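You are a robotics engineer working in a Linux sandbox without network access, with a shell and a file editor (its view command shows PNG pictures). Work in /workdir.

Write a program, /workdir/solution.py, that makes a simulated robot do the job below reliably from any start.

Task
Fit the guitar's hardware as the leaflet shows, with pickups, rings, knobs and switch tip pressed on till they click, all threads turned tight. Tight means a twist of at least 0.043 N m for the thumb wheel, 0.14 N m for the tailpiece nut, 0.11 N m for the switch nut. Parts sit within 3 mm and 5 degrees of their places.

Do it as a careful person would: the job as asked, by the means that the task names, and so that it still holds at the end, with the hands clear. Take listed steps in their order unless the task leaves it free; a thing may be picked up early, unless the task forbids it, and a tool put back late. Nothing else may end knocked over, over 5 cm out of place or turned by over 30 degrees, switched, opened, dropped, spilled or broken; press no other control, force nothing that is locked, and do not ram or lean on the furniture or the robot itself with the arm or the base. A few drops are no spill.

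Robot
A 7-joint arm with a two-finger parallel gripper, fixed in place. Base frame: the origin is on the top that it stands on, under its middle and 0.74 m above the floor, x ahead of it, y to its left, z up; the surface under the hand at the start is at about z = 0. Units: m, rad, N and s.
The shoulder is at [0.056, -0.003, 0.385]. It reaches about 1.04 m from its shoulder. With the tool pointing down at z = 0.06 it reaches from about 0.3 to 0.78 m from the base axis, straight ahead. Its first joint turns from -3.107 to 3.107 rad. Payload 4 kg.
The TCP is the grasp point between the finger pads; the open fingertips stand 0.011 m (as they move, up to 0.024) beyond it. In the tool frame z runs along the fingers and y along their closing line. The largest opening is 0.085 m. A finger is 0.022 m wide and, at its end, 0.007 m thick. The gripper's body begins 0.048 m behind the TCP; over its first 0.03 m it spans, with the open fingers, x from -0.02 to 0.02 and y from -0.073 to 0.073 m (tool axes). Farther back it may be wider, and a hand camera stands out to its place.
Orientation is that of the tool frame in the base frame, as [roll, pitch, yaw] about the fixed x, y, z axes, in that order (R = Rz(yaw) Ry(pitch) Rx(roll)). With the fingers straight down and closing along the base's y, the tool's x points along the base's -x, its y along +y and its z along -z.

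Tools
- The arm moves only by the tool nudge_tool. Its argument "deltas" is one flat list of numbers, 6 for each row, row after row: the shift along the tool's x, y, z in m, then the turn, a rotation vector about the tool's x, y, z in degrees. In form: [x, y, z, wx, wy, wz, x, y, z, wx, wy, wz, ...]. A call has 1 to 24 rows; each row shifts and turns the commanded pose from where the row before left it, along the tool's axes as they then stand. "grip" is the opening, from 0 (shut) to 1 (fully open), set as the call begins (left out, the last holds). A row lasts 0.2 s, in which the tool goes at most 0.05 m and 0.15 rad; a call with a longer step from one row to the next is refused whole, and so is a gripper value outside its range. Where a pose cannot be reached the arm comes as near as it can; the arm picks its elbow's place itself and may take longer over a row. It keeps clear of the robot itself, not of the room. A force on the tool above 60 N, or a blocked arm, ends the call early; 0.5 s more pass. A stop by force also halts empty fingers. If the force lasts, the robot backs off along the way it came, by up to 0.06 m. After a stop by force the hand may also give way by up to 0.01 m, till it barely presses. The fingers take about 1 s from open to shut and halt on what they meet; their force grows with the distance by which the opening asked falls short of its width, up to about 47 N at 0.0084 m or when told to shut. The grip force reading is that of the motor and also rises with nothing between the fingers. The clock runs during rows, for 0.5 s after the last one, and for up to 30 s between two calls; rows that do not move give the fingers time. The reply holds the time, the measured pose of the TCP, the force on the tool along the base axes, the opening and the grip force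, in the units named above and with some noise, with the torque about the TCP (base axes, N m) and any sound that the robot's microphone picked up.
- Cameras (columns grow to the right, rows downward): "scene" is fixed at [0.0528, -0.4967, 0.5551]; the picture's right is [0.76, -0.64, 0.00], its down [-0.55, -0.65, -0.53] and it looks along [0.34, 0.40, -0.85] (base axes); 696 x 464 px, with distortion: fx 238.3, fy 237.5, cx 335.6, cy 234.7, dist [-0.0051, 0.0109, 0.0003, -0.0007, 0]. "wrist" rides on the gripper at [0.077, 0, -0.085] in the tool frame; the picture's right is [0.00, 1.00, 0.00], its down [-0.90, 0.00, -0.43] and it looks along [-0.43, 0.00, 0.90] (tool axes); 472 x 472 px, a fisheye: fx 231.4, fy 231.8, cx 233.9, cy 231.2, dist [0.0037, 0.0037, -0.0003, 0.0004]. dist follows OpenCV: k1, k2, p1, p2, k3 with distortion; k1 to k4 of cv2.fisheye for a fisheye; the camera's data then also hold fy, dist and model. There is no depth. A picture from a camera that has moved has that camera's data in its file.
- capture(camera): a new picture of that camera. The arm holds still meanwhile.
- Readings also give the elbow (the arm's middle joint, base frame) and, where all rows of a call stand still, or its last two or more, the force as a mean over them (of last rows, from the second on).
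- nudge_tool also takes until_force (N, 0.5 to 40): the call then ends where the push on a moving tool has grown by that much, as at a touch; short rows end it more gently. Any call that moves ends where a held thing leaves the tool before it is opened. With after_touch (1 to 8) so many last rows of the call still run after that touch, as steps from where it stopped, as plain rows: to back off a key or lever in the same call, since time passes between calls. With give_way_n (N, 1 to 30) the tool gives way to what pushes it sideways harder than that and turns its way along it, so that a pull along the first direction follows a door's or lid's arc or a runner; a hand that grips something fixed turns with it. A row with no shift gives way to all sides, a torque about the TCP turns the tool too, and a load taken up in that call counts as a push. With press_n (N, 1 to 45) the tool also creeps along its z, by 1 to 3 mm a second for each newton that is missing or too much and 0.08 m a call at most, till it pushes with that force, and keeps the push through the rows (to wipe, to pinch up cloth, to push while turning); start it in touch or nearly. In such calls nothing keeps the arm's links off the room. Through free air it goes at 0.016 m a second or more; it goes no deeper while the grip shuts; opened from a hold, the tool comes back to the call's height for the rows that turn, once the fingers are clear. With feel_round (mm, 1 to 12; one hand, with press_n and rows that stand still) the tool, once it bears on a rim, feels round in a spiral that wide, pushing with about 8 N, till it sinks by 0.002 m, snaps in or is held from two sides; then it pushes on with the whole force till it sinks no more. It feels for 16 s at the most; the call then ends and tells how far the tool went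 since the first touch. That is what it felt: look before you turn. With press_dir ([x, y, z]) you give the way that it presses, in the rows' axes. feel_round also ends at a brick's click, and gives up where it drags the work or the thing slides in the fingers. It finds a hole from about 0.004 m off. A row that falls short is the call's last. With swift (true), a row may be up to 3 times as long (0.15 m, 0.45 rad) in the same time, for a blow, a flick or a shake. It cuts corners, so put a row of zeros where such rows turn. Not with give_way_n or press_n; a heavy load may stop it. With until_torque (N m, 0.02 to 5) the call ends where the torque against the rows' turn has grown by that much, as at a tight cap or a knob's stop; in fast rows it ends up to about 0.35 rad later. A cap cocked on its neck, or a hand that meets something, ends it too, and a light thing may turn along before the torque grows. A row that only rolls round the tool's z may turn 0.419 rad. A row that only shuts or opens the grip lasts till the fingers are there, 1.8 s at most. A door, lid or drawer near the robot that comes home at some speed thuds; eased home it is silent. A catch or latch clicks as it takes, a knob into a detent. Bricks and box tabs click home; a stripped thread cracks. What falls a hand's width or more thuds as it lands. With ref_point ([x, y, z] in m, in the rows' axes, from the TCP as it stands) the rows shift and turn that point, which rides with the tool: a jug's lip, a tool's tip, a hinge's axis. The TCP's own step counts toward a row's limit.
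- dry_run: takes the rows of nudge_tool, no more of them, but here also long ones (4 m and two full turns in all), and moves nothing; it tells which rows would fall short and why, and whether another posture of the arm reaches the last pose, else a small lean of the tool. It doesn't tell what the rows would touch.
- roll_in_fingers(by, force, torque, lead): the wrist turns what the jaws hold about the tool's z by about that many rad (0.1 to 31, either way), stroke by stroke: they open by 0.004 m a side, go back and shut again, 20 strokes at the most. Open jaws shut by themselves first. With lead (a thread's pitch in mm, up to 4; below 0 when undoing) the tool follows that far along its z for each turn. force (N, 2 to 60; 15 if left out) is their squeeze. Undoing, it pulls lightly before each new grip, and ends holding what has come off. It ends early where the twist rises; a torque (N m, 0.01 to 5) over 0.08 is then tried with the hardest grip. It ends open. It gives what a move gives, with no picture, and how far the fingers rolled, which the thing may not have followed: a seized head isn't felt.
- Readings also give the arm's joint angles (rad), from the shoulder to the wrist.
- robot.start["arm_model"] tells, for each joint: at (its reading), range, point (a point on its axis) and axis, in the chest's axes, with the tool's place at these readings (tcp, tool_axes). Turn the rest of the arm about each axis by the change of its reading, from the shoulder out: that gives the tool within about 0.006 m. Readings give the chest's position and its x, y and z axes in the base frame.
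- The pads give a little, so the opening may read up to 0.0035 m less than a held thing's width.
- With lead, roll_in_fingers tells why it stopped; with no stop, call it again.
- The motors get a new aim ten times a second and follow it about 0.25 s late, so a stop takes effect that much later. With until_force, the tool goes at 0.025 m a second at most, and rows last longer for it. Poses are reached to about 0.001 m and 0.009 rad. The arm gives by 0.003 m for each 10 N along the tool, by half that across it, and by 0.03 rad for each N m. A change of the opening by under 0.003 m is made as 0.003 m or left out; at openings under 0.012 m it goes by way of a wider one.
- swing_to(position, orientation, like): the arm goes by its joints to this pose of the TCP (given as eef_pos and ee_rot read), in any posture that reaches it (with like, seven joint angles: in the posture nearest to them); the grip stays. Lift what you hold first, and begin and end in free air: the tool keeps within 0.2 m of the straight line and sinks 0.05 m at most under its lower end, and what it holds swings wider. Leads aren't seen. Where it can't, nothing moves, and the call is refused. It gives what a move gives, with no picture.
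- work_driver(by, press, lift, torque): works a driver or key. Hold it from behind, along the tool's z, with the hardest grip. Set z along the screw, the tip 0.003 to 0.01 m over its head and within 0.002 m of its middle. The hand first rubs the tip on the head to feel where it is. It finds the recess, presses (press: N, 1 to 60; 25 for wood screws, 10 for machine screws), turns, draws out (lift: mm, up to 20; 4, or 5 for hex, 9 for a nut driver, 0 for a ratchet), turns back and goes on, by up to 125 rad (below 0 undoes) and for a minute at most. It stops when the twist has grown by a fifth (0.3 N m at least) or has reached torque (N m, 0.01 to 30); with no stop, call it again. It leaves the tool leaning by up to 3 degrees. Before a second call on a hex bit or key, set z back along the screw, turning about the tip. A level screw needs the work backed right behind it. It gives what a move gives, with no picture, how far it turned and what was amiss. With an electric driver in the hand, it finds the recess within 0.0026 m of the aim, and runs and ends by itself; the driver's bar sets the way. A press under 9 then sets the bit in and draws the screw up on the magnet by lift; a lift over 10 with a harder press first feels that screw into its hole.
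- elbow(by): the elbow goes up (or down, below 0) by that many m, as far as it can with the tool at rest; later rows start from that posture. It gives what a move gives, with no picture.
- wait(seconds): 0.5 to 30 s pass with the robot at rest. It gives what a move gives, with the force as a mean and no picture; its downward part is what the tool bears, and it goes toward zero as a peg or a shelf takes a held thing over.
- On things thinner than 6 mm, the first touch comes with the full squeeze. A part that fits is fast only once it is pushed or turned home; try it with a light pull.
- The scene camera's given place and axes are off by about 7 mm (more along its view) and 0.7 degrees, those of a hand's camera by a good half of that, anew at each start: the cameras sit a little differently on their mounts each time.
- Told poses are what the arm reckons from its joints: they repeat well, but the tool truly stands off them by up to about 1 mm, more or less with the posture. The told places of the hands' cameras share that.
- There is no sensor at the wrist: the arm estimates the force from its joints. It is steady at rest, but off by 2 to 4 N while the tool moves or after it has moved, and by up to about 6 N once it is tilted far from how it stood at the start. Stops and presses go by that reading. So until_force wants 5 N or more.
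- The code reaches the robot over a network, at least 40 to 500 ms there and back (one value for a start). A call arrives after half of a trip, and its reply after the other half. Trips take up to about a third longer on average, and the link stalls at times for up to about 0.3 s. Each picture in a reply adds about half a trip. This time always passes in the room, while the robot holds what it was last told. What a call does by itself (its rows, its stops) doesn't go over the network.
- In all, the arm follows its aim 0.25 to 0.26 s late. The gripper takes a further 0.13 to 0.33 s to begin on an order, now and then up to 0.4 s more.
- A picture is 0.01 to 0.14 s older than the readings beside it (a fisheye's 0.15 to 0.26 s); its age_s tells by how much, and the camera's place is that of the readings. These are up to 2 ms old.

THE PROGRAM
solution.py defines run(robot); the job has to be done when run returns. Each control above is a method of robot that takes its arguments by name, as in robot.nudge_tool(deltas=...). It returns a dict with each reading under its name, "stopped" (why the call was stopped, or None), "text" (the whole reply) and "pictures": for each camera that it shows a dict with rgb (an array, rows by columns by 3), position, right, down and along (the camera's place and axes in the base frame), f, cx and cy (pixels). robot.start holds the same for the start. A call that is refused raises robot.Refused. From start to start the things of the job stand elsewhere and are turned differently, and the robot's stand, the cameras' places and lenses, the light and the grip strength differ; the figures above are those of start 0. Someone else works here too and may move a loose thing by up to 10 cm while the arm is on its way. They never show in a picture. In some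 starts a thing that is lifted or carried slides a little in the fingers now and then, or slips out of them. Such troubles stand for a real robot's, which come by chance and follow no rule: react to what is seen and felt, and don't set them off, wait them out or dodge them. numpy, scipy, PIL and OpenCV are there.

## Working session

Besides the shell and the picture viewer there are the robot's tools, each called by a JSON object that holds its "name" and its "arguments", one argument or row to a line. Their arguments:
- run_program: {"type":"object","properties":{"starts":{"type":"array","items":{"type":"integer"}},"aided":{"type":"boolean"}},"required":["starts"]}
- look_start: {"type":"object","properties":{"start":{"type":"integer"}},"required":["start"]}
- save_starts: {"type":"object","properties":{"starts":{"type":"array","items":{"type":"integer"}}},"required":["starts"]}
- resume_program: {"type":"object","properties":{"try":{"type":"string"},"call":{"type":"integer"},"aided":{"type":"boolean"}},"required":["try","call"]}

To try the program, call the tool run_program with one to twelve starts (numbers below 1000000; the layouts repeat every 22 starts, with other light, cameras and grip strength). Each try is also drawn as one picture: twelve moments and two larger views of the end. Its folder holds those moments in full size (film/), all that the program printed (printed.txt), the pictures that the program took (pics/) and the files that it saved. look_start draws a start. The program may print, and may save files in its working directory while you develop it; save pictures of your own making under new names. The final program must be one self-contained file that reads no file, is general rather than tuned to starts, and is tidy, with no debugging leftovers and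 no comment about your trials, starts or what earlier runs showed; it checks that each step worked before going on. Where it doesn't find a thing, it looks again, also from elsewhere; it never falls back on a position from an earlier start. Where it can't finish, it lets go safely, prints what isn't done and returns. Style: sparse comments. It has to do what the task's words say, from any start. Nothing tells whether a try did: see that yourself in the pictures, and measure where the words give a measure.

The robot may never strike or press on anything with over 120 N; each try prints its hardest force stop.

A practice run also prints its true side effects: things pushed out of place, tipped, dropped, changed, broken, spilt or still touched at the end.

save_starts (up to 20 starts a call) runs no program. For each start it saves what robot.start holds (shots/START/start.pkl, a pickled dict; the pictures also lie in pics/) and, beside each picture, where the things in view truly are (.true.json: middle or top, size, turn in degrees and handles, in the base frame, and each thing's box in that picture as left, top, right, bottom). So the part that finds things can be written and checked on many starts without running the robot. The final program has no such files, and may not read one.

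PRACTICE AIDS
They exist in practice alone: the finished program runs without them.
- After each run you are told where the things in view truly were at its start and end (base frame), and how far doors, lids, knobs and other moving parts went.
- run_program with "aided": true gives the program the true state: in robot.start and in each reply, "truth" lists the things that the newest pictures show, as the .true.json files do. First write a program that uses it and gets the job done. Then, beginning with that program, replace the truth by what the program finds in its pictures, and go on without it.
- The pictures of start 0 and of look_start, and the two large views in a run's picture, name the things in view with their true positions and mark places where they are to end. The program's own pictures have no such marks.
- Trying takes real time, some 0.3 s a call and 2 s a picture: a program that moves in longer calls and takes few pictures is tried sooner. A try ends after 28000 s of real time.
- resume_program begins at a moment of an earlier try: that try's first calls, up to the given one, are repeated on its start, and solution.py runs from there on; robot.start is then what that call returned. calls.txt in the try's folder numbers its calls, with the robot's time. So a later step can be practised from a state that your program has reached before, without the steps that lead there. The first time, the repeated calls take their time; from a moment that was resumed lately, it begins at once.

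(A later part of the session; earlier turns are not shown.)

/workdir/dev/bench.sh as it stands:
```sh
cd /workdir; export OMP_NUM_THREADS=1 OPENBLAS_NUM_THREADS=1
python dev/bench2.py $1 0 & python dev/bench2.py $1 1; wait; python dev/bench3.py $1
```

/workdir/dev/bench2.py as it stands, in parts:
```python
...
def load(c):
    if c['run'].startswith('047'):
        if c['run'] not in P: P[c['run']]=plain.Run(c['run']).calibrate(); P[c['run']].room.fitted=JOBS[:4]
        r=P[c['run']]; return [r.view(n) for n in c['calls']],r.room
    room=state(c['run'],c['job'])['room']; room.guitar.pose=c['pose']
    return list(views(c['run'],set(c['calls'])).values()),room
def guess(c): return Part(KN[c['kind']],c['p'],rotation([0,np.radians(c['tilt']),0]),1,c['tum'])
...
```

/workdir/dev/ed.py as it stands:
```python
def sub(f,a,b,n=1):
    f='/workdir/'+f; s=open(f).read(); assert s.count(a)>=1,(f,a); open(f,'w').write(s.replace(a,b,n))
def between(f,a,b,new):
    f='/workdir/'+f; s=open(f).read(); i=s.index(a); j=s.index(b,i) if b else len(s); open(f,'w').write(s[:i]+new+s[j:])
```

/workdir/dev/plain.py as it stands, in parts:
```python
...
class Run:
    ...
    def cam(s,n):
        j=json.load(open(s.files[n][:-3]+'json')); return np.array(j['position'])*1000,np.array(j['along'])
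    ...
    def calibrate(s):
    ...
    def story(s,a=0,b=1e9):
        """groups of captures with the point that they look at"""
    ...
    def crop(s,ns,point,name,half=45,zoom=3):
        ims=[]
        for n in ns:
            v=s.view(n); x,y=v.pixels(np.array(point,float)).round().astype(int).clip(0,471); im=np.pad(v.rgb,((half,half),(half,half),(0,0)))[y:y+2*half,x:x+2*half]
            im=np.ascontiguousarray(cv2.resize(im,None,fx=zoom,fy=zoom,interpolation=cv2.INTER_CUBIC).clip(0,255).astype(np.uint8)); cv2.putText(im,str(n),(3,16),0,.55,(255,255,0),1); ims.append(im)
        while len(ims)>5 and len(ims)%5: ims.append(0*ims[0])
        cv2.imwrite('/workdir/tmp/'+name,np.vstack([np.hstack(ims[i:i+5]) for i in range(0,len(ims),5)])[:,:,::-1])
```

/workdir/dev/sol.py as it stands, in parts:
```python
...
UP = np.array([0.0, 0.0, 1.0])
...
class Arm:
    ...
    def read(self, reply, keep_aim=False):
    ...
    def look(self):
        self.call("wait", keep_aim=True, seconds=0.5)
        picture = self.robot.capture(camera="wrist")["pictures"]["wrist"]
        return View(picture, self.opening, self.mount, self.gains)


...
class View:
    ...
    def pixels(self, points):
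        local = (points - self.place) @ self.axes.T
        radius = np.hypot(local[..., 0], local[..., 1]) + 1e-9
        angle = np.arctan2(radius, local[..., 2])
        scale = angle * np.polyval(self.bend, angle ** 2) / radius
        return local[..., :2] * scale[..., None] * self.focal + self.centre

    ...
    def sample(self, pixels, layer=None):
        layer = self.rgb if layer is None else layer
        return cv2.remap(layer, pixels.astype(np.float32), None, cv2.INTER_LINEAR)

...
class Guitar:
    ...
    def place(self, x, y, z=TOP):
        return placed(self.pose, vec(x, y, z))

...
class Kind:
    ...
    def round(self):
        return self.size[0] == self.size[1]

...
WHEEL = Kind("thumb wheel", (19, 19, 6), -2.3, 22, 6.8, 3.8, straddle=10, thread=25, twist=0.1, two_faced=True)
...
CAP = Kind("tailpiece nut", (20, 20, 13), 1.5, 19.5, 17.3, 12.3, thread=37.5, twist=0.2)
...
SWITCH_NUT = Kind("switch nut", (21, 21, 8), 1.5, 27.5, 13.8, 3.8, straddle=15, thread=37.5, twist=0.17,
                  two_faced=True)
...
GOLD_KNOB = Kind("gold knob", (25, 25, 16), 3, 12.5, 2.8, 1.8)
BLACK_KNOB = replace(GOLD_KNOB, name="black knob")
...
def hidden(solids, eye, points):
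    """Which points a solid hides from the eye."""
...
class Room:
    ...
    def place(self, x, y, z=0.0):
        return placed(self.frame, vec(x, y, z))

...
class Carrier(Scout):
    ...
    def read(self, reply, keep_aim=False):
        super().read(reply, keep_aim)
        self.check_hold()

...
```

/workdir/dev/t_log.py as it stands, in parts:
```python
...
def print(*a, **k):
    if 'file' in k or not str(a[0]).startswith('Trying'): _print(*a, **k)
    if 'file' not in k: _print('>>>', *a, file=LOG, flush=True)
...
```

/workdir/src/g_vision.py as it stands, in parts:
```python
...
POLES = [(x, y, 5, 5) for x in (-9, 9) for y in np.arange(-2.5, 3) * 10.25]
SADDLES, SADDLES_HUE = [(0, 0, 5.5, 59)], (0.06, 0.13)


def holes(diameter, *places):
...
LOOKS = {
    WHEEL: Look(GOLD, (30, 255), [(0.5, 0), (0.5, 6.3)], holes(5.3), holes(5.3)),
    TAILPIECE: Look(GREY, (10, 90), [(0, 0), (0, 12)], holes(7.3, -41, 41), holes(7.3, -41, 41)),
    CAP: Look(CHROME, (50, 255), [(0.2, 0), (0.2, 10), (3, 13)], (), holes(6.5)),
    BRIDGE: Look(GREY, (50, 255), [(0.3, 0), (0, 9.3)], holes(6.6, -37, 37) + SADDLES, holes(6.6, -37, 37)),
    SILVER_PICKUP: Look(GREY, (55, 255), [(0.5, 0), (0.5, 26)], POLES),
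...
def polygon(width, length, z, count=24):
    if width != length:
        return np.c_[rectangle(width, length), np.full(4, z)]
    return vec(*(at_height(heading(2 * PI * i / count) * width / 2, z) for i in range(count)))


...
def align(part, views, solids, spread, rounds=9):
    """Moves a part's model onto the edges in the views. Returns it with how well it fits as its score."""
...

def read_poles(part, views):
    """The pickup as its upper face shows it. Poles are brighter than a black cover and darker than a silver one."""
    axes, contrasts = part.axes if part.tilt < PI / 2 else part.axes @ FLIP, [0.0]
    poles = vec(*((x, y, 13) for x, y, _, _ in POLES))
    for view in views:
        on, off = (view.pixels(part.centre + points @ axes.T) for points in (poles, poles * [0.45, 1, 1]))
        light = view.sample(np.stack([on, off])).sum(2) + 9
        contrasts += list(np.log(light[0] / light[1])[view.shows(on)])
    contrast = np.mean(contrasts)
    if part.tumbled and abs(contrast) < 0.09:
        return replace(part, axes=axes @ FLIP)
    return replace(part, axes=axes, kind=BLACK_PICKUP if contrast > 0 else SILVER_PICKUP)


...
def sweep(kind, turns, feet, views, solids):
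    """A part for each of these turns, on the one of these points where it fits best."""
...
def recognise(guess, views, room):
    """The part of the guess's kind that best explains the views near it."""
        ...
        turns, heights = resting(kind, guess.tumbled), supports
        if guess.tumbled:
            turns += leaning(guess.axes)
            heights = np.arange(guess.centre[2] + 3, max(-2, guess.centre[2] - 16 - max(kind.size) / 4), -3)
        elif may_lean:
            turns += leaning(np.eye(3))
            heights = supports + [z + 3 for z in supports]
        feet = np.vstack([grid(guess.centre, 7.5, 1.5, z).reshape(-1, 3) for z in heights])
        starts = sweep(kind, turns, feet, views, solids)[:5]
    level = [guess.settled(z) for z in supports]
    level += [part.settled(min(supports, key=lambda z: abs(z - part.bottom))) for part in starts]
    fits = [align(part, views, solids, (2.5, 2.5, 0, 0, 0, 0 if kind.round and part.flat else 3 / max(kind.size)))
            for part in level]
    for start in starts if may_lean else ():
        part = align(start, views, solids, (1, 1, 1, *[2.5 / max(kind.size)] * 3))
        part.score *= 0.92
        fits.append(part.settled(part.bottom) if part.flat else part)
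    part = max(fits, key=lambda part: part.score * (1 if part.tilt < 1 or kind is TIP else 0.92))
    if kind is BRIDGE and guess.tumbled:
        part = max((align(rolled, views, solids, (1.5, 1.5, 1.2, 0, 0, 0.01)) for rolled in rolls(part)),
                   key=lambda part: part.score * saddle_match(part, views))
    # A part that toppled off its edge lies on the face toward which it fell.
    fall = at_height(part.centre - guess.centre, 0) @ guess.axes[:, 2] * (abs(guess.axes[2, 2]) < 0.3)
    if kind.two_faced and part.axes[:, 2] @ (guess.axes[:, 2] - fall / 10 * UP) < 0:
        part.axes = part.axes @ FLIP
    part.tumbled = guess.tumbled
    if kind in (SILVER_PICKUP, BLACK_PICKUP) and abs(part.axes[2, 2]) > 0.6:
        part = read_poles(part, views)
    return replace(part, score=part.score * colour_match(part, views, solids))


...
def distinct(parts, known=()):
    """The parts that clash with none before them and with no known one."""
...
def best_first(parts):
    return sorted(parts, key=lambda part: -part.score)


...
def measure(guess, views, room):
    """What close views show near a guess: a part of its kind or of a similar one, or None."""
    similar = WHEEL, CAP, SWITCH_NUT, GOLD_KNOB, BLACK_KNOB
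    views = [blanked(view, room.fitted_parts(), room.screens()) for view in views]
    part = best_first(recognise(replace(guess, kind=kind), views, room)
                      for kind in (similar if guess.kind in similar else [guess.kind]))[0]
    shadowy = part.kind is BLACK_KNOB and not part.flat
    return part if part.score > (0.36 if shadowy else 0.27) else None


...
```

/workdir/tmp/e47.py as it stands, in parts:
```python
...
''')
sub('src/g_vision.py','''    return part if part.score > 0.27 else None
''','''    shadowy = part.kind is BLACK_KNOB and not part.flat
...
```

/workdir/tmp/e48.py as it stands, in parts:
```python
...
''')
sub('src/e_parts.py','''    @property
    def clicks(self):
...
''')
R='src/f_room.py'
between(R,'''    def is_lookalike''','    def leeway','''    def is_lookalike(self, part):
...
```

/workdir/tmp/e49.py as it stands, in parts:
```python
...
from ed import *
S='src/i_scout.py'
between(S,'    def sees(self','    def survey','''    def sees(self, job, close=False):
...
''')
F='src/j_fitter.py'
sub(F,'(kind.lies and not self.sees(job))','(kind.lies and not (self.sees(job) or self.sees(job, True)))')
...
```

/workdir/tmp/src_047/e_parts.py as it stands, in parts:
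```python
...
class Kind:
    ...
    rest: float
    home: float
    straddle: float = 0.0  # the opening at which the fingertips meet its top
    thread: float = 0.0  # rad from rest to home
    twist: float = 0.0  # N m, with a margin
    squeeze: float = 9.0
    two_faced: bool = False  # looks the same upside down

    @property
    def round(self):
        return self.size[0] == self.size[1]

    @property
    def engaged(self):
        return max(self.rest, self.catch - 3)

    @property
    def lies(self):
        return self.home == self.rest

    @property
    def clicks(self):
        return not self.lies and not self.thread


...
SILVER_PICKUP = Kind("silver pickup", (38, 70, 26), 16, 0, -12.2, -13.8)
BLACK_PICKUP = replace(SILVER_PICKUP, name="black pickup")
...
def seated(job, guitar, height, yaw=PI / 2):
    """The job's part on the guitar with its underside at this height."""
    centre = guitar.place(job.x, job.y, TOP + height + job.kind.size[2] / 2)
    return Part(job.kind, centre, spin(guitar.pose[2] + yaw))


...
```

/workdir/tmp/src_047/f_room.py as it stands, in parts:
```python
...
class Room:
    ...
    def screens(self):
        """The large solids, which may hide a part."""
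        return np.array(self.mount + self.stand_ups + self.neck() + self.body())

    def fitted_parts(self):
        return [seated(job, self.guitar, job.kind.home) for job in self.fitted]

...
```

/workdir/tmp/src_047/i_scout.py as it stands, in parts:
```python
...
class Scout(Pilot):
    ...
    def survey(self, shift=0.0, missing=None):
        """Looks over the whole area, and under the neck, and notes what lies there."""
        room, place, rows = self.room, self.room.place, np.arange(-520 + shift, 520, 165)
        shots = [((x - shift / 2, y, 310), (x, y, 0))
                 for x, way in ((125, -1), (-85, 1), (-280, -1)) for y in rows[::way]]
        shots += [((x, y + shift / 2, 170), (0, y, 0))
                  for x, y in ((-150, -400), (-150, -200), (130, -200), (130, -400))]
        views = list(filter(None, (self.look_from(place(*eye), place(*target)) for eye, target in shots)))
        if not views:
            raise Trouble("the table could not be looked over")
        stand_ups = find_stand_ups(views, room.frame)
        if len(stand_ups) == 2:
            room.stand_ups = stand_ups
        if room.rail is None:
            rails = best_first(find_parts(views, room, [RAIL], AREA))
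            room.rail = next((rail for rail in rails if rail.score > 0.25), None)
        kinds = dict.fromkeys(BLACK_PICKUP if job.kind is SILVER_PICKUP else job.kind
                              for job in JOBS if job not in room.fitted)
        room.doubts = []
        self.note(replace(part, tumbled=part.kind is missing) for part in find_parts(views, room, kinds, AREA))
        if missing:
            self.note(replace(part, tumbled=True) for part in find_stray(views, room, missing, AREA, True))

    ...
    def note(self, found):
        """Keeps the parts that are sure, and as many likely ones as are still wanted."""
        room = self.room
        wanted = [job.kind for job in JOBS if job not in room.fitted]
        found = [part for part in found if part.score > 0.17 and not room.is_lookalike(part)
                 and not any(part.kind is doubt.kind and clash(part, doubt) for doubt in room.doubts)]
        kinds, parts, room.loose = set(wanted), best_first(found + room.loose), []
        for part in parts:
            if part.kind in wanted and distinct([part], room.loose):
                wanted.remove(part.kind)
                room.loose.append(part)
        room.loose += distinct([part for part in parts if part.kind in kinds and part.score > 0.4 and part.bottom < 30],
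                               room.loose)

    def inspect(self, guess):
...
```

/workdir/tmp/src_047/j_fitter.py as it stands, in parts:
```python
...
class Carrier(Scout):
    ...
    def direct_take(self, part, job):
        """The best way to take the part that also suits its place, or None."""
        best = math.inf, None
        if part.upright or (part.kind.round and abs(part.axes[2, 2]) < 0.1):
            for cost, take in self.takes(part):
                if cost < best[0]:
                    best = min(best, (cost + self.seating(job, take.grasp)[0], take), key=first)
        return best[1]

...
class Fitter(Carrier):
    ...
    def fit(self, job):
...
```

```bash
cd /workdir && python - <<'EOF'
import sys; sys.path.insert(0,'dev')
from ed import *
G='src/g_vision.py'
sub(G,'''def read_poles(''','''def plainness(part, views, solids):
    """Under 1 if the views show edges within the blank end of a nut or a knob."""
    look, (width, _, height), clutter = LOOKS[part.kind], part.kind.size, 0.0
    for view in views:
        sight = (view.place - part.centre) @ part.axes
        if abs(sight[2]) > 0.6 * np.linalg.norm(sight):
            marks, (inset, z) = (look.marks, look.rims[-1]) if sight[2] > 0 else (look.bores, look.rims[0])
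            band = width / 2 - inset + sum(mark[2] / 2 for mark in marks)
            points = part.centre + polygon(band, band, z - height / 2, 12) @ part.axes.T
            edges = np.linalg.norm(view.sample(view.pixels(points)[None], view.edges[1])[0], axis=1)
            clutter += max(0, np.mean(edges * ~hidden(solids, view.place, points)) - 0.2) / len(views)
    return 1 - 1.2 * clutter


def read_poles(''')
sub(G,'''        starts = sweep(kind, turns, feet, views, solids)[:5]
''','''        swept = sweep(kind, turns, feet, views, solids)
        starts = swept[:5] + [part for part in swept[5:] if kind in SIMILAR and abs(part.axes[2, 2]) < 0.1][:3]
''')
sub(G,'''    part = max(fits, key=lambda part: part.score * (1 if''','''    for part in fits if guess.tumbled and kind in SIMILAR else ():
        part.score *= plainness(part, views, solids)
    part = max(fits, key=lambda part: part.score * (1 if''')
sub(G,'''    similar = WHEEL, CAP, SWITCH_NUT, GOLD_KNOB, BLACK_KNOB
''','')
sub(G,'(similar if guess.kind in similar else','(SIMILAR if guess.kind in SIMILAR else')
sub(G,'''SADDLES, SADDLES_HUE = [(0, 0, 5.5, 59)], (0.06, 0.13)
''','''SADDLES, SADDLES_HUE = [(0, 0, 5.5, 59)], (0.06, 0.13)
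SIMILAR = WHEEL, CAP, SWITCH_NUT, GOLD_KNOB, BLACK_KNOB
''')
EOF
python dev/build.py; bash dev/bench.sh p1
```

```text
== p1 200
('black knob', 'flat') 20 21 34 39 46 50 51
('black knob', 'side') 5 46 60 62 67 68
('black knob', '~false') 8 68 55 33s 29s 27s 27s 27s 26s
('gold knob', 'flat') 6 44 49
('gold knob', 'side') 13 39! 47 47 48 48 48 48 49 49 49 54 56 59
('switch nut', 'flat') 8 34<40
('switch nut', 'side') 6 33<33 33 35 37 37 40
('switch nut', '~false') 4 54 43 37s 35s
('tailpiece nut', 'flat') 23 32 33 35 40 40 40 41 42 42 42 42 42 42 43 43 44 44 46 47 48 48 49 49
('tailpiece nut', 'side') 9 28<29 30 32! 33 33! 34! 36! 36! 36!
('tailpiece nut', '~false') 4 44 25s 25s 25s
('thumb wheel', 'flat') 14 
('thumb wheel', 'side') 12 37 41 43 44 47 48 49 49 52 52 55 57
('thumb wheel', '~false') 9 62 62 62 61 59 59 57 56 55
```

```bash
cd /workdir && cat > tmp/r38.py <<'EOF'
import sys,pickle,numpy as np
np.set_printoptions(precision=1,suppress=True)
R=sorted(sum((pickle.load(open(f'/workdir/tmp/bench_{sys.argv[1]}_{p}.pkl','rb')) for p in (0,1)),[]),key=lambda r:r[0])
for i,c,r in R:
    t=c['true']
    if t and len(r)==3:
        s=r[t[0]][0]; o=max((v[0],k) for k,v in r.items() if k!=t[0])
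        if o[0]>s/1.3 or (t[0]=='tailpiece nut' and 30<t[2]<150): print(c['run'],c['n'],t[0],t[2],'*'*c['tum'],'%.2f t%.0f'%(s,r[t[0]][2]),r[t[0]][1]-t[1],'| %.2f %s t%.0f'%(*o,r[o[1]][2]), 'z %.0f'%t[1][2])
EOF
python tmp/r38.py p1
```

```text
030_start10 1537 tailpiece nut 0  0.36 t0 [-0.6 -0.1 -0.5] | 0.33 switch nut t0 z 7
030_start14 1673 tailpiece nut 0  0.41 t0 [-0.4  0.1 -0.5] | 0.36 switch nut t0 z 7
030_start15 1133 tailpiece nut 180 * 0.41 t180 [ 0.   0.2 -0.5] | 0.33 black knob t0 z 7
030_start15 1193 tailpiece nut 90 * 0.37 t90 [-2.8  2.3  0. ] | 0.31 black knob t90 z 10
030_start15 1227 tailpiece nut 90 * 0.34 t90 [-2.8  2.1  0. ] | 0.30 black knob t90 z 10
030_start17 1434 tailpiece nut 0 * 0.33 t0 [-1.   0.1 -0.5] | 0.27 switch nut t0 z 7
030_start18 1618 tailpiece nut 0  0.42 t0 [ 1.2 -0.8 -0.5] | 0.37 black knob t0 z 7
030_start18 5699 black knob 0 * 0.35 t0 [ 1.1 -0.9  0. ] | 0.33 switch nut t90 z 8
044_start45 1754 switch nut 180 * 0.34 t180 [0.8 0.7 0. ] | 0.41 tailpiece nut t0 z 51
045_start11 258 switch nut 90 * 0.34 t90 [ 0.8 -0.2 -0.5] | 0.28 tailpiece nut t90 z 11
045_start11 412 switch nut 90 * 0.38 t90 [0.6 0.3 0.3] | 0.30 tailpiece nut t90 z 11
045_start3 261 switch nut 90 * 0.38 t90 [ 0.7  0.1 -0.5] | 0.32 tailpiece nut t90 z 11
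045_start4 272 switch nut 90 * 0.34 t90 [ 0.3  0.3 -0.5] | 0.34 tailpiece nut t90 z 11
045_start4 437 switch nut 90 * 0.36 t90 [ 0.5  0.5 -0.5] | 0.33 tailpiece nut t93 z 11
046_start75 467 tailpiece nut 0  0.43 t0 [-0.   0.2 -0.5] | 0.34 black knob t0 z 7
046_start78 710 tailpiece nut 0 * 0.33 t0 [ 0.4 -0.4 -0.5] | 0.27 black knob t12 z 7
047_start98 753 tailpiece nut 90 * 0.29 t90 [ 1.  -0.5  0. ] | 0.30 switch nut t90 z 10
047_start98 799 tailpiece nut 90 * 0.33 t90 [0.4 0.2 0. ] | 0.27 switch nut t88 z 10
047_start98 831 tailpiece nut 90 * 0.31 t90 [0.  0.3 0. ] | 0.30 black knob t86 z 10
047_start98 863 tailpiece nut 90 * 0.36 t90 [ 3. -0.  0.] | 0.30 black knob t90 z 10
047_start98 895 tailpiece nut 90 * 0.33 t90 [ 3.1 -0.4  0. ] | 0.30 switch nut t80 z 10
047_start98 1720 tailpiece nut 90 * 0.33 t90 [ 3.1 -0.   0. ] | 0.31 switch nut t86 z 10
047_start98 1787 tailpiece nut 90 * 0.36 t90 [3.1 0.  0. ] | 0.31 black knob t90 z 10
```

```bash
cd /workdir && python - <<'EOF'
import sys; sys.path.insert(0,'dev')
from ed import *
G='src/g_vision.py'
sub(G,'''    if kind.two_faced and part.axes[:, 2] @ (guess.axes[:, 2] - fall / 10 * UP) < 0:
''','''    if part.two_faced and part.axes[:, 2] @ (guess.axes[:, 2] - fall / 10 * UP) < 0:
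''')
between(G,'''    part = best_first(recognise(replace(guess, kind=kind)''','''    shadowy''','''    kinds = [kind for kind in SIMILAR if kind in room.wanted()] if guess.kind in SIMILAR else [guess.kind]
    part = max((recognise(replace(guess, kind=kind), views, room) for kind in kinds),
               key=lambda part: part.score * (1.1 if part.kind is guess.kind else 1))
''')
sub('src/e_parts.py','''    @property
    def regrips(self):''','''    @property
    def on_side(self):
        return abs(self.axes[2, 2]) < 0.1

    @property
    def two_faced(self):
        """Whether its top cannot be told from its underside, as it lies."""
        return self.kind.two_faced or (self.kind is CAP and self.on_side)

    @property
    def regrips(self):''')
sub(G,'''if kind in SIMILAR and abs(part.axes[2, 2]) < 0.1][:3]''','''if kind in SIMILAR and part.on_side][:3]''')
sub('src/f_room.py','''    def fitted_parts(self):''','''    def wanted(self):
        return [job.kind for job in JOBS if job not in self.fitted]

    def fitted_parts(self):''')
S='src/i_scout.py'
sub(S,'''        kinds = dict.fromkeys(BLACK_PICKUP if job.kind is SILVER_PICKUP else job.kind
                              for job in JOBS if job not in room.fitted)
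''','''        kinds = dict.fromkeys(BLACK_PICKUP if kind is SILVER_PICKUP else kind for kind in room.wanted())
''')
sub(S,'''        wanted = [job.kind for job in JOBS if job not in room.fitted]
''','')
sub(S,'''        kinds, parts, room.loose = set(wanted), best_first(found + room.loose), []
''','''        wanted, parts, room.loose = room.wanted(), best_first(found + room.loose), []
''')
sub(S,'''        room.loose += distinct([part for part in parts if part.kind in kinds and part.score > 0.4 and part.bottom < 30],
                               room.loose)
''','''        sure = [part for part in parts if part.kind in room.wanted() and part.score > 0.4 and part.bottom < 30]
        room.loose += distinct(sure, room.loose)
''')
sub('src/j_fitter.py','''(part.kind.round and abs(part.axes[2, 2]) < 0.1):''','''(part.kind.round and part.on_side and part.kind is not CAP):''')
EOF
python dev/build.py
cat > tmp/r39.py <<'EOF'
import sys; sys.path.insert(0,'dev')
from plain import *
for s in sys.argv[1:]:
    r=Run('047_start'+s).calibrate(); g=r.room.guitar; out=[]; last=None
    for n in r.ns[20:]:
        p=r.cam(n)[0]
        if abs(p[2]-299.5)<1.5:
            v=r.view(n)
            if g.fit([v],reaches=(25,12,5,2))<.3: continue
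            sc=[align(seated(JOBS[i],g,JOBS[i].kind.home),[v],r.room.screens(),(.7,.7,0,0,0,.005),6).score for i in (2,5,10)]
            out.append((n,*sc))
    out=np.array(out)
    for k,name in enumerate(('tail','bridge','plate')):
        x=out[:,k+1]; i=np.argmax(x>.27); x=x[i:]; x=x if k==1 else x[:5]
        print(s,name,int(out[i,0]),'n',len(x),'min %.2f med %.2f'%(x.min(),np.median(x)),end=' | ')
    print(flush=True)
EOF
python tmp/r39.py 88 90 92 94 96 & python tmp/r39.py 100 102 104 108; wait
```

```text
88 tail 441 n 5 min 0.43 med 0.45 | 88 bridge 837 n 50 min 0.35 med 0.38 | 88 plate 1217 n 5 min 0.65 med 0.65 | 
100 tail 442 n 5 min 0.47 med 0.47 | 100 bridge 824 n 50 min 0.32 med 0.37 | 100 plate 1204 n 5 min 0.63 med 0.64 | 
90 tail 436 n 5 min 0.46 med 0.46 | 90 bridge 823 n 52 min 0.38 med 0.40 | 90 plate 1342 n 5 min 0.64 med 0.64 | 
102 tail 437 n 5 min 0.45 med 0.45 | 102 bridge 831 n 50 min 0.39 med 0.40 | 102 plate 1221 n 5 min 0.64 med 0.65 | 
92 tail 470 n 5 min 0.04 med 0.06 | 92 bridge 887 n 50 min 0.40 med 0.42 | 92 plate 1216 n 5 min 0.63 med 0.63 | 
104 tail 437 n 5 min 0.42 med 0.42 | 104 bridge 1026 n 50 min 0.37 med 0.42 | 104 plate 1414 n 5 min 0.65 med 0.67 | 
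94 tail 459 n 5 min 0.43 med 0.44 | 94 bridge 822 n 50 min 0.34 med 0.38 | 94 plate 1225 n 5 min 0.66 med 0.66 | 
108 tail 446 n 5 min 0.39 med 0.40 | 108 bridge 846 n 50 min 0.36 med 0.40 | 108 plate 1211 n 5 min 0.65 med 0.65 | 
96 tail 432 n 5 min 0.46 med 0.47 | 96 bridge 777 n 51 min 0.36 med 0.41 | 96 plate 1110 n 5 min 0.64 med 0.65 | 
```

```bash
cd /workdir && cat > tmp/r40.py <<'EOF'
import sys; sys.path.insert(0,'dev')
from plain import *
r=Run('047_start92').calibrate()
S=r.story(380,580); print(' '.join('[+%d]%d(%d,%d,%d)'%(k,n,*p) for n,t,p,k,_ in S))
ns=[n for n,t,p,k,_ in S if n>425][:20]
r.crop(ns,r.room.guitar.place(0,202,49),'a.png',70,1.7)
EOF
python tmp/r40.py
```

```text
[+82]429(349,60,299) [+2]432(349,60,299) [+3]436(462,-430,171) [+4]441(554,-398,171) [+4]446(481,-333,171) [+23]470(349,60,299) [+10]481(349,60,299) [+2]484(345,116,252) [+2]487(333,235,252) [+3]491(349,60,299) [+4]496(349,60,299) [+2]499(350,107,316) [+2]502(338,245,315) [+3]506(226,165,315) [+3]510(359,290,295) [+2]513(330,97,214) [+3]517(298,202,214) [+2]520(252,116,214) [+2]523(328,195,214) [+20]544(349,60,300) [+10]555(349,61,299) [+3]559(348,60,300) [+2]562(348,60,300) [+2]565(348,60,300) [+4]570(181,-374,171) [+4]575(279,-380,171)
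```

View /workdir/tmp/a.png

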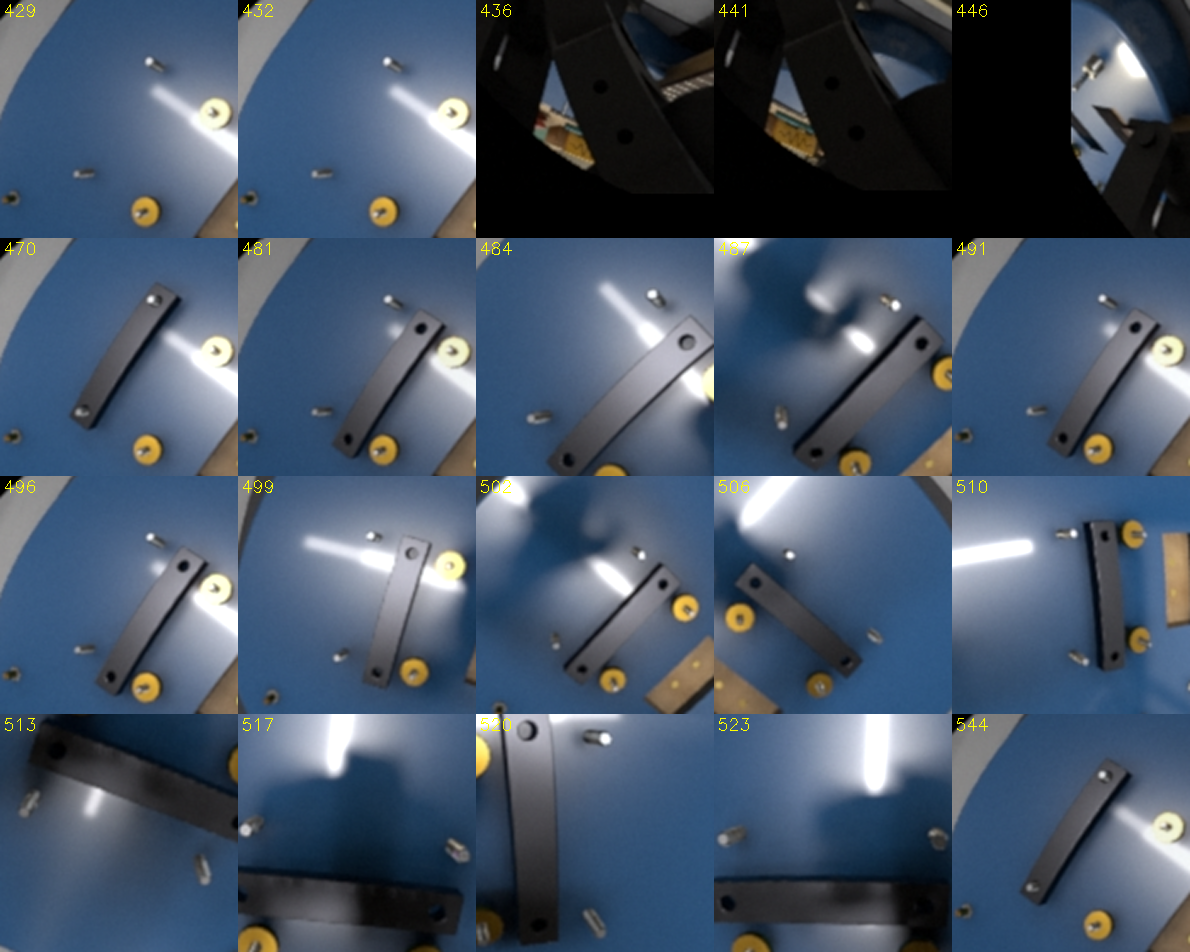

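```bash
cd /workdir && cat > tmp/r41.py <<'EOF'
import sys,pickle,glob,os,re,numpy as np
for d in sorted(glob.glob('runs/026*')+glob.glob('runs/043*')+glob.glob('runs/046_start[78]?')):
    if not os.path.exists(d+'/shots.pkl'): continue
    S=pickle.load(open(d+'/shots.pkl','rb')); L=open(d+'/log.txt').read().split('\n')
    picks=[]; job=None; jobs=[]
    for l in L:
        m=re.match(r'\[(\d+) \d+s\] JOB (\d+) (.*)',l)
        if m: jobs.append((int(m.group(1)),int(m.group(2)),m.group(3)))
        m=re.match(r'\[(\d+) \d+s\] (pick|drag|turn)',l)
        if m: picks.append((int(m.group(1)),m.group(2)))
    known={}
    for s in S:
        n=s[0]
        for t in s[-1]:
            if t['name'] in ('electric guitar',): continue
            c=np.array(t['centre'])*1000; K=known.setdefault(t['name'],[])
            near=min(K,key=lambda k:np.linalg.norm(k[0]-c),default=None)
            if near is not None and np.linalg.norm(near[0]-c)<7: near[0]=c; near[1]=n; continue
            two=t['name'] in ('thumb wheel','tailpiece nut','guitar pickup','pickup ring','volume knob','tone knob')
            if len(K)<1+two: K.append([c,n]); continue
            here=[np.array(u['centre'])*1000 for u in s[-1] if u['name']==t['name']]
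            gone=[k for k in K if all(np.linalg.norm(k[0]-h)>7 for h in here)] or K
            k=min(gone,key=lambda k:np.linalg.norm(k[0]-c) if abs(k[0][2]-c[2])<3 else 1000+k[0][2])
            j=[x for x in jobs if x[0]<=n][-1:] or [(0,-1,'-')]
            between=[p for m,p in picks if k[1]-1<=m<n]
            own=j[0][2].split()[-1] in t['name'] and 'pick' in between
            if not own and not (c[2]>40 and k[0][2]>40 and 'turn' in between) and not (c[2]>40 and k[0][2]<30):
                print(d[5:],t['name'],k[0].round(),'->',c.round(),'d%.0f'%np.linalg.norm(k[0]-c),'calls',k[1],n,'job',j[0][1],between[:4])
            k[0]=c; k[1]=n
EOF
python tmp/r41.py | cut -c1-170 | head -70
```

```text
026_start0 thumb wheel [276.  82. 194.] -> [340. 121.  50.] d162 calls 145 237 job 1 []
026_start0 thumb wheel [277.  82. 193.] -> [266. 121.  50.] d149 calls 263 367 job 2 []
026_start0 guitar tailpiece [274.  82. 193.] -> [303. 173.  49.] d173 calls 400 424 job 3 []
026_start0 tailpiece nut [276.  82. 193.] -> [344. 173.  62.] d173 calls 453 609 job 4 []
026_start0 tailpiece nut [275.  83. 194.] -> [262. 173.  61.] d161 calls 641 751 job 5 []
026_start0 guitar bridge [275.  82. 194.] -> [303. 120.  59.] d143 calls 781 800 job 6 []
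026_start0 guitar pickup [283.  80. 189.] -> [303. -29.  42.] d184 calls 828 857 job 7 []
026_start0 guitar pickup [283.  80. 189.] -> [303.  67.  42.] d149 calls 887 918 job 8 []
026_start0 pickup ring [282.  80. 193.] -> [303. -29.  47.] d183 calls 944 980 job 9 []
026_start0 pickup ring [ 320. -236.    4.] -> [ 316. -228.    4.] d9 calls 1408 1427 job 9 []
026_start0 pickup ring [ 316. -228.    4.] -> [ 317. -215.    4.] d13 calls 1776 1795 job 9 []
026_start0 pickup ring [ 317. -215.    4.] -> [ 375. -209.    4.] d58 calls 2283 2302 job 9 []
026_start0 pickup ring [304. -13. 193.] -> [277. -79. 183.] d72 calls 2357 2360 job 9 []
026_start0 pickup ring [277. -79. 183.] -> [302.  15. 183.] d97 calls 2360 2363 job 9 []
026_start0 pickup ring [302.  15. 183.] -> [288. 137. 184.] d123 calls 2363 2366 job 9 []
026_start0 switch plate [279.  11. 194.] -> [371. -78.  45.] d196 calls 2444 2463 job 11 []
026_start13 thumb wheel [288. -24. 191.] -> [340.  71.  50.] d178 calls 145 233 job 1 []
026_start13 thumb wheel [283. -29. 193.] -> [266.  71.  50.] d175 calls 257 349 job 2 []
026_start13 guitar tailpiece [285. -27. 192.] -> [304. 123.  49.] d208 calls 375 394 job 3 []
026_start13 tailpiece nut [281. -29. 194.] -> [344. 123.  62.] d211 calls 472 575 job 4 []
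026_start13 tailpiece nut [281. -29. 194.] -> [262. 123.  61.] d203 calls 603 831 job 5 []
026_start13 guitar bridge [282. -29. 192.] -> [303.  71.  59.] d168 calls 857 880 job 6 []
026_start13 guitar pickup [290. -25. 188.] -> [303. -79.  42.] d156 calls 914 946 job 7 []
026_start13 guitar pickup [289. -24. 188.] -> [303.  17.  42.] d152 calls 972 1000 job 8 []
026_start19 thumb wheel [274. -66. 195.] -> [340. -29.  50.] d164 calls 150 252 job 1 []
026_start19 thumb wheel [ 171. -371.   15.] -> [ -49. -431.    3.] d228 calls 268 286 job 1 []
026_start19 thumb wheel [283. -69. 191.] -> [266. -29.  50.] d148 calls 312 412 job 2 []
026_start2 thumb wheel [287. -25. 191.] -> [340.  71.  50.] d179 calls 145 236 job 1 []
026_start2 thumb wheel [282. -29. 193.] -> [266.  71.  50.] d175 calls 260 356 job 2 []
026_start2 guitar tailpiece [282. -29. 193.] -> [302. 123.  49.] d210 calls 384 407 job 3 []
026_start2 tailpiece nut [282. -29. 195.] -> [344. 123.  62.] d211 calls 434 632 job 4 []
026_start2 tailpiece nut [282. -29. 194.] -> [262. 123.  62.] d202 calls 658 763 job 5 []
026_start2 guitar bridge [282. -29. 192.] -> [303.  71.  59.] d168 calls 792 811 job 6 []
026_start2 guitar pickup [290. -25. 189.] -> [303. -79.  42.] d157 calls 837 865 job 7 []
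026_start2 guitar pickup [289. -24. 189.] -> [303.  17.  42.] d153 calls 891 920 job 8 []
026_start2 pickup ring [289. -25. 193.] -> [303. -79.  47.] d156 calls 946 1112 job 9 []
026_start2 pickup ring [ 318. -290.    4.] -> [ 374. -330.    4.] d69 calls 1785 1807 job 9 []
026_start2 switch plate [301. -54. 194.] -> [ 375. -124.   45.] d180 calls 1919 1938 job 11 []
026_start2 switch nut [302. -53. 193.] -> [ 375. -124.   51.] d175 calls 1964 2068 job 12 []
026_start2 volume knob [303. -50. 194.] -> [206.   5.  53.] d180 calls 2196 2226 job 14 []
026_start2 volume knob [291. -18. 183.] -> [300. -38. 183.] d22 calls 2252 2255 job 14 []
026_start2 volume knob [300. -38. 183.] -> [279. 103. 183.] d143 calls 2255 2258 job 14 []
026_start2 volume knob [279. 103. 183.] -> [186.  61.  53.] d165 calls 2258 2288 job 15 []
026_start2 tone knob [303. -50. 194.] -> [180. 119.  53.] d252 calls 2314 2352 job 16 []
026_start20 thumb wheel [306.  87. 194.] -> [332. 149.  50.] d159 calls 148 249 job 1 []
026_start20 thumb wheel [ 439. -196.   15.] -> [ 396. -265.    3.] d82 calls 265 284 job 1 []
026_start20 thumb wheel [ 396. -265.    3.] -> [ 330. -215.    3.] d83 calls 300 313 job 1 []
026_start20 thumb wheel [313.  88. 192.] -> [279.  97.  50.] d146 calls 354 448 job 2 []
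026_start20 guitar tailpiece [310.  88. 192.] -> [269. 160.  49.] d165 calls 475 498 job 3 []
026_start20 tailpiece nut [307.  86. 195.] -> [298. 189.  62.] d168 calls 526 632 job 4 []
026_start3 thumb wheel [281. -29. 195.] -> [340.  71.  50.] d186 calls 145 241 job 1 []
026_start3 thumb wheel [ 172. -246.   16.] -> [ -44. -430.    3.] d284 calls 255 273 job 1 []
026_start3 guitar tailpiece [ 496. -455.    6.] -> [ 417. -470.    6.] d80 calls 414 426 job 2 []
026_start3 thumb wheel [288. -25. 192.] -> [266.  71.  50.] d173 calls 299 432 job 2 ['pick']
026_start3 guitar tailpiece [284. -28. 193.] -> [304. 123.  49.] d210 calls 468 489 job 3 []
026_start3 tailpiece nut [281. -29. 195.] -> [344. 123.  62.] d212 calls 516 624 job 4 []
026_start3 tailpiece nut [281. -29. 194.] -> [262. 123.  61.] d203 calls 652 765 job 5 []
026_start3 guitar bridge [281. -29. 193.] -> [302.  70.  59.] d168 calls 792 812 job 6 []
026_start3 guitar pickup [288. -25. 188.] -> [303. -79.  42.] d156 calls 844 879 job 7 []
026_start3 guitar pickup [ 41. 271.  13.] -> [-49. 409.  13.] d165 calls 895 914 job 7 []
026_start3 guitar pickup [289. -24. 188.] -> [303.  17.  42.] d152 calls 942 972 job 8 []
026_start3 switch plate [275. -28. 193.] -> [ 378. -125.   45.] d205 calls 1180 1200 job 11 []
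026_start3 switch nut [276. -28. 192.] -> [ 378. -126.   51.] d200 calls 1229 1335 job 12 []
026_start3 switch tip [ 472. -371.    6.] -> [ 414. -288.    6.] d101 calls 1351 1379 job 12 []
026_start3 switch tip [302. -53. 183.] -> [269.  96. 183.] d153 calls 1398 1401 job 12 []
026_start3 switch tip [269.  96. 183.] -> [ 378. -126.   71.] d271 calls 1401 1444 job 13 ['pick']
026_start3 volume knob [277.  44. 193.] -> [209.   4.  53.] d161 calls 1458 1488 job 14 []
026_start3 volume knob [277.  44. 194.] -> [189.  60.  53.] d167 calls 1518 1550 job 15 []
026_start3 tone knob [277.  44. 195.] -> [183. 118.  53.] d186 calls 1577 1611 job 16 []
026_start4 thumb wheel [292.  13. 194.] -> [ 156. -233.   15.] d333 calls 143 235 job 1 []
```

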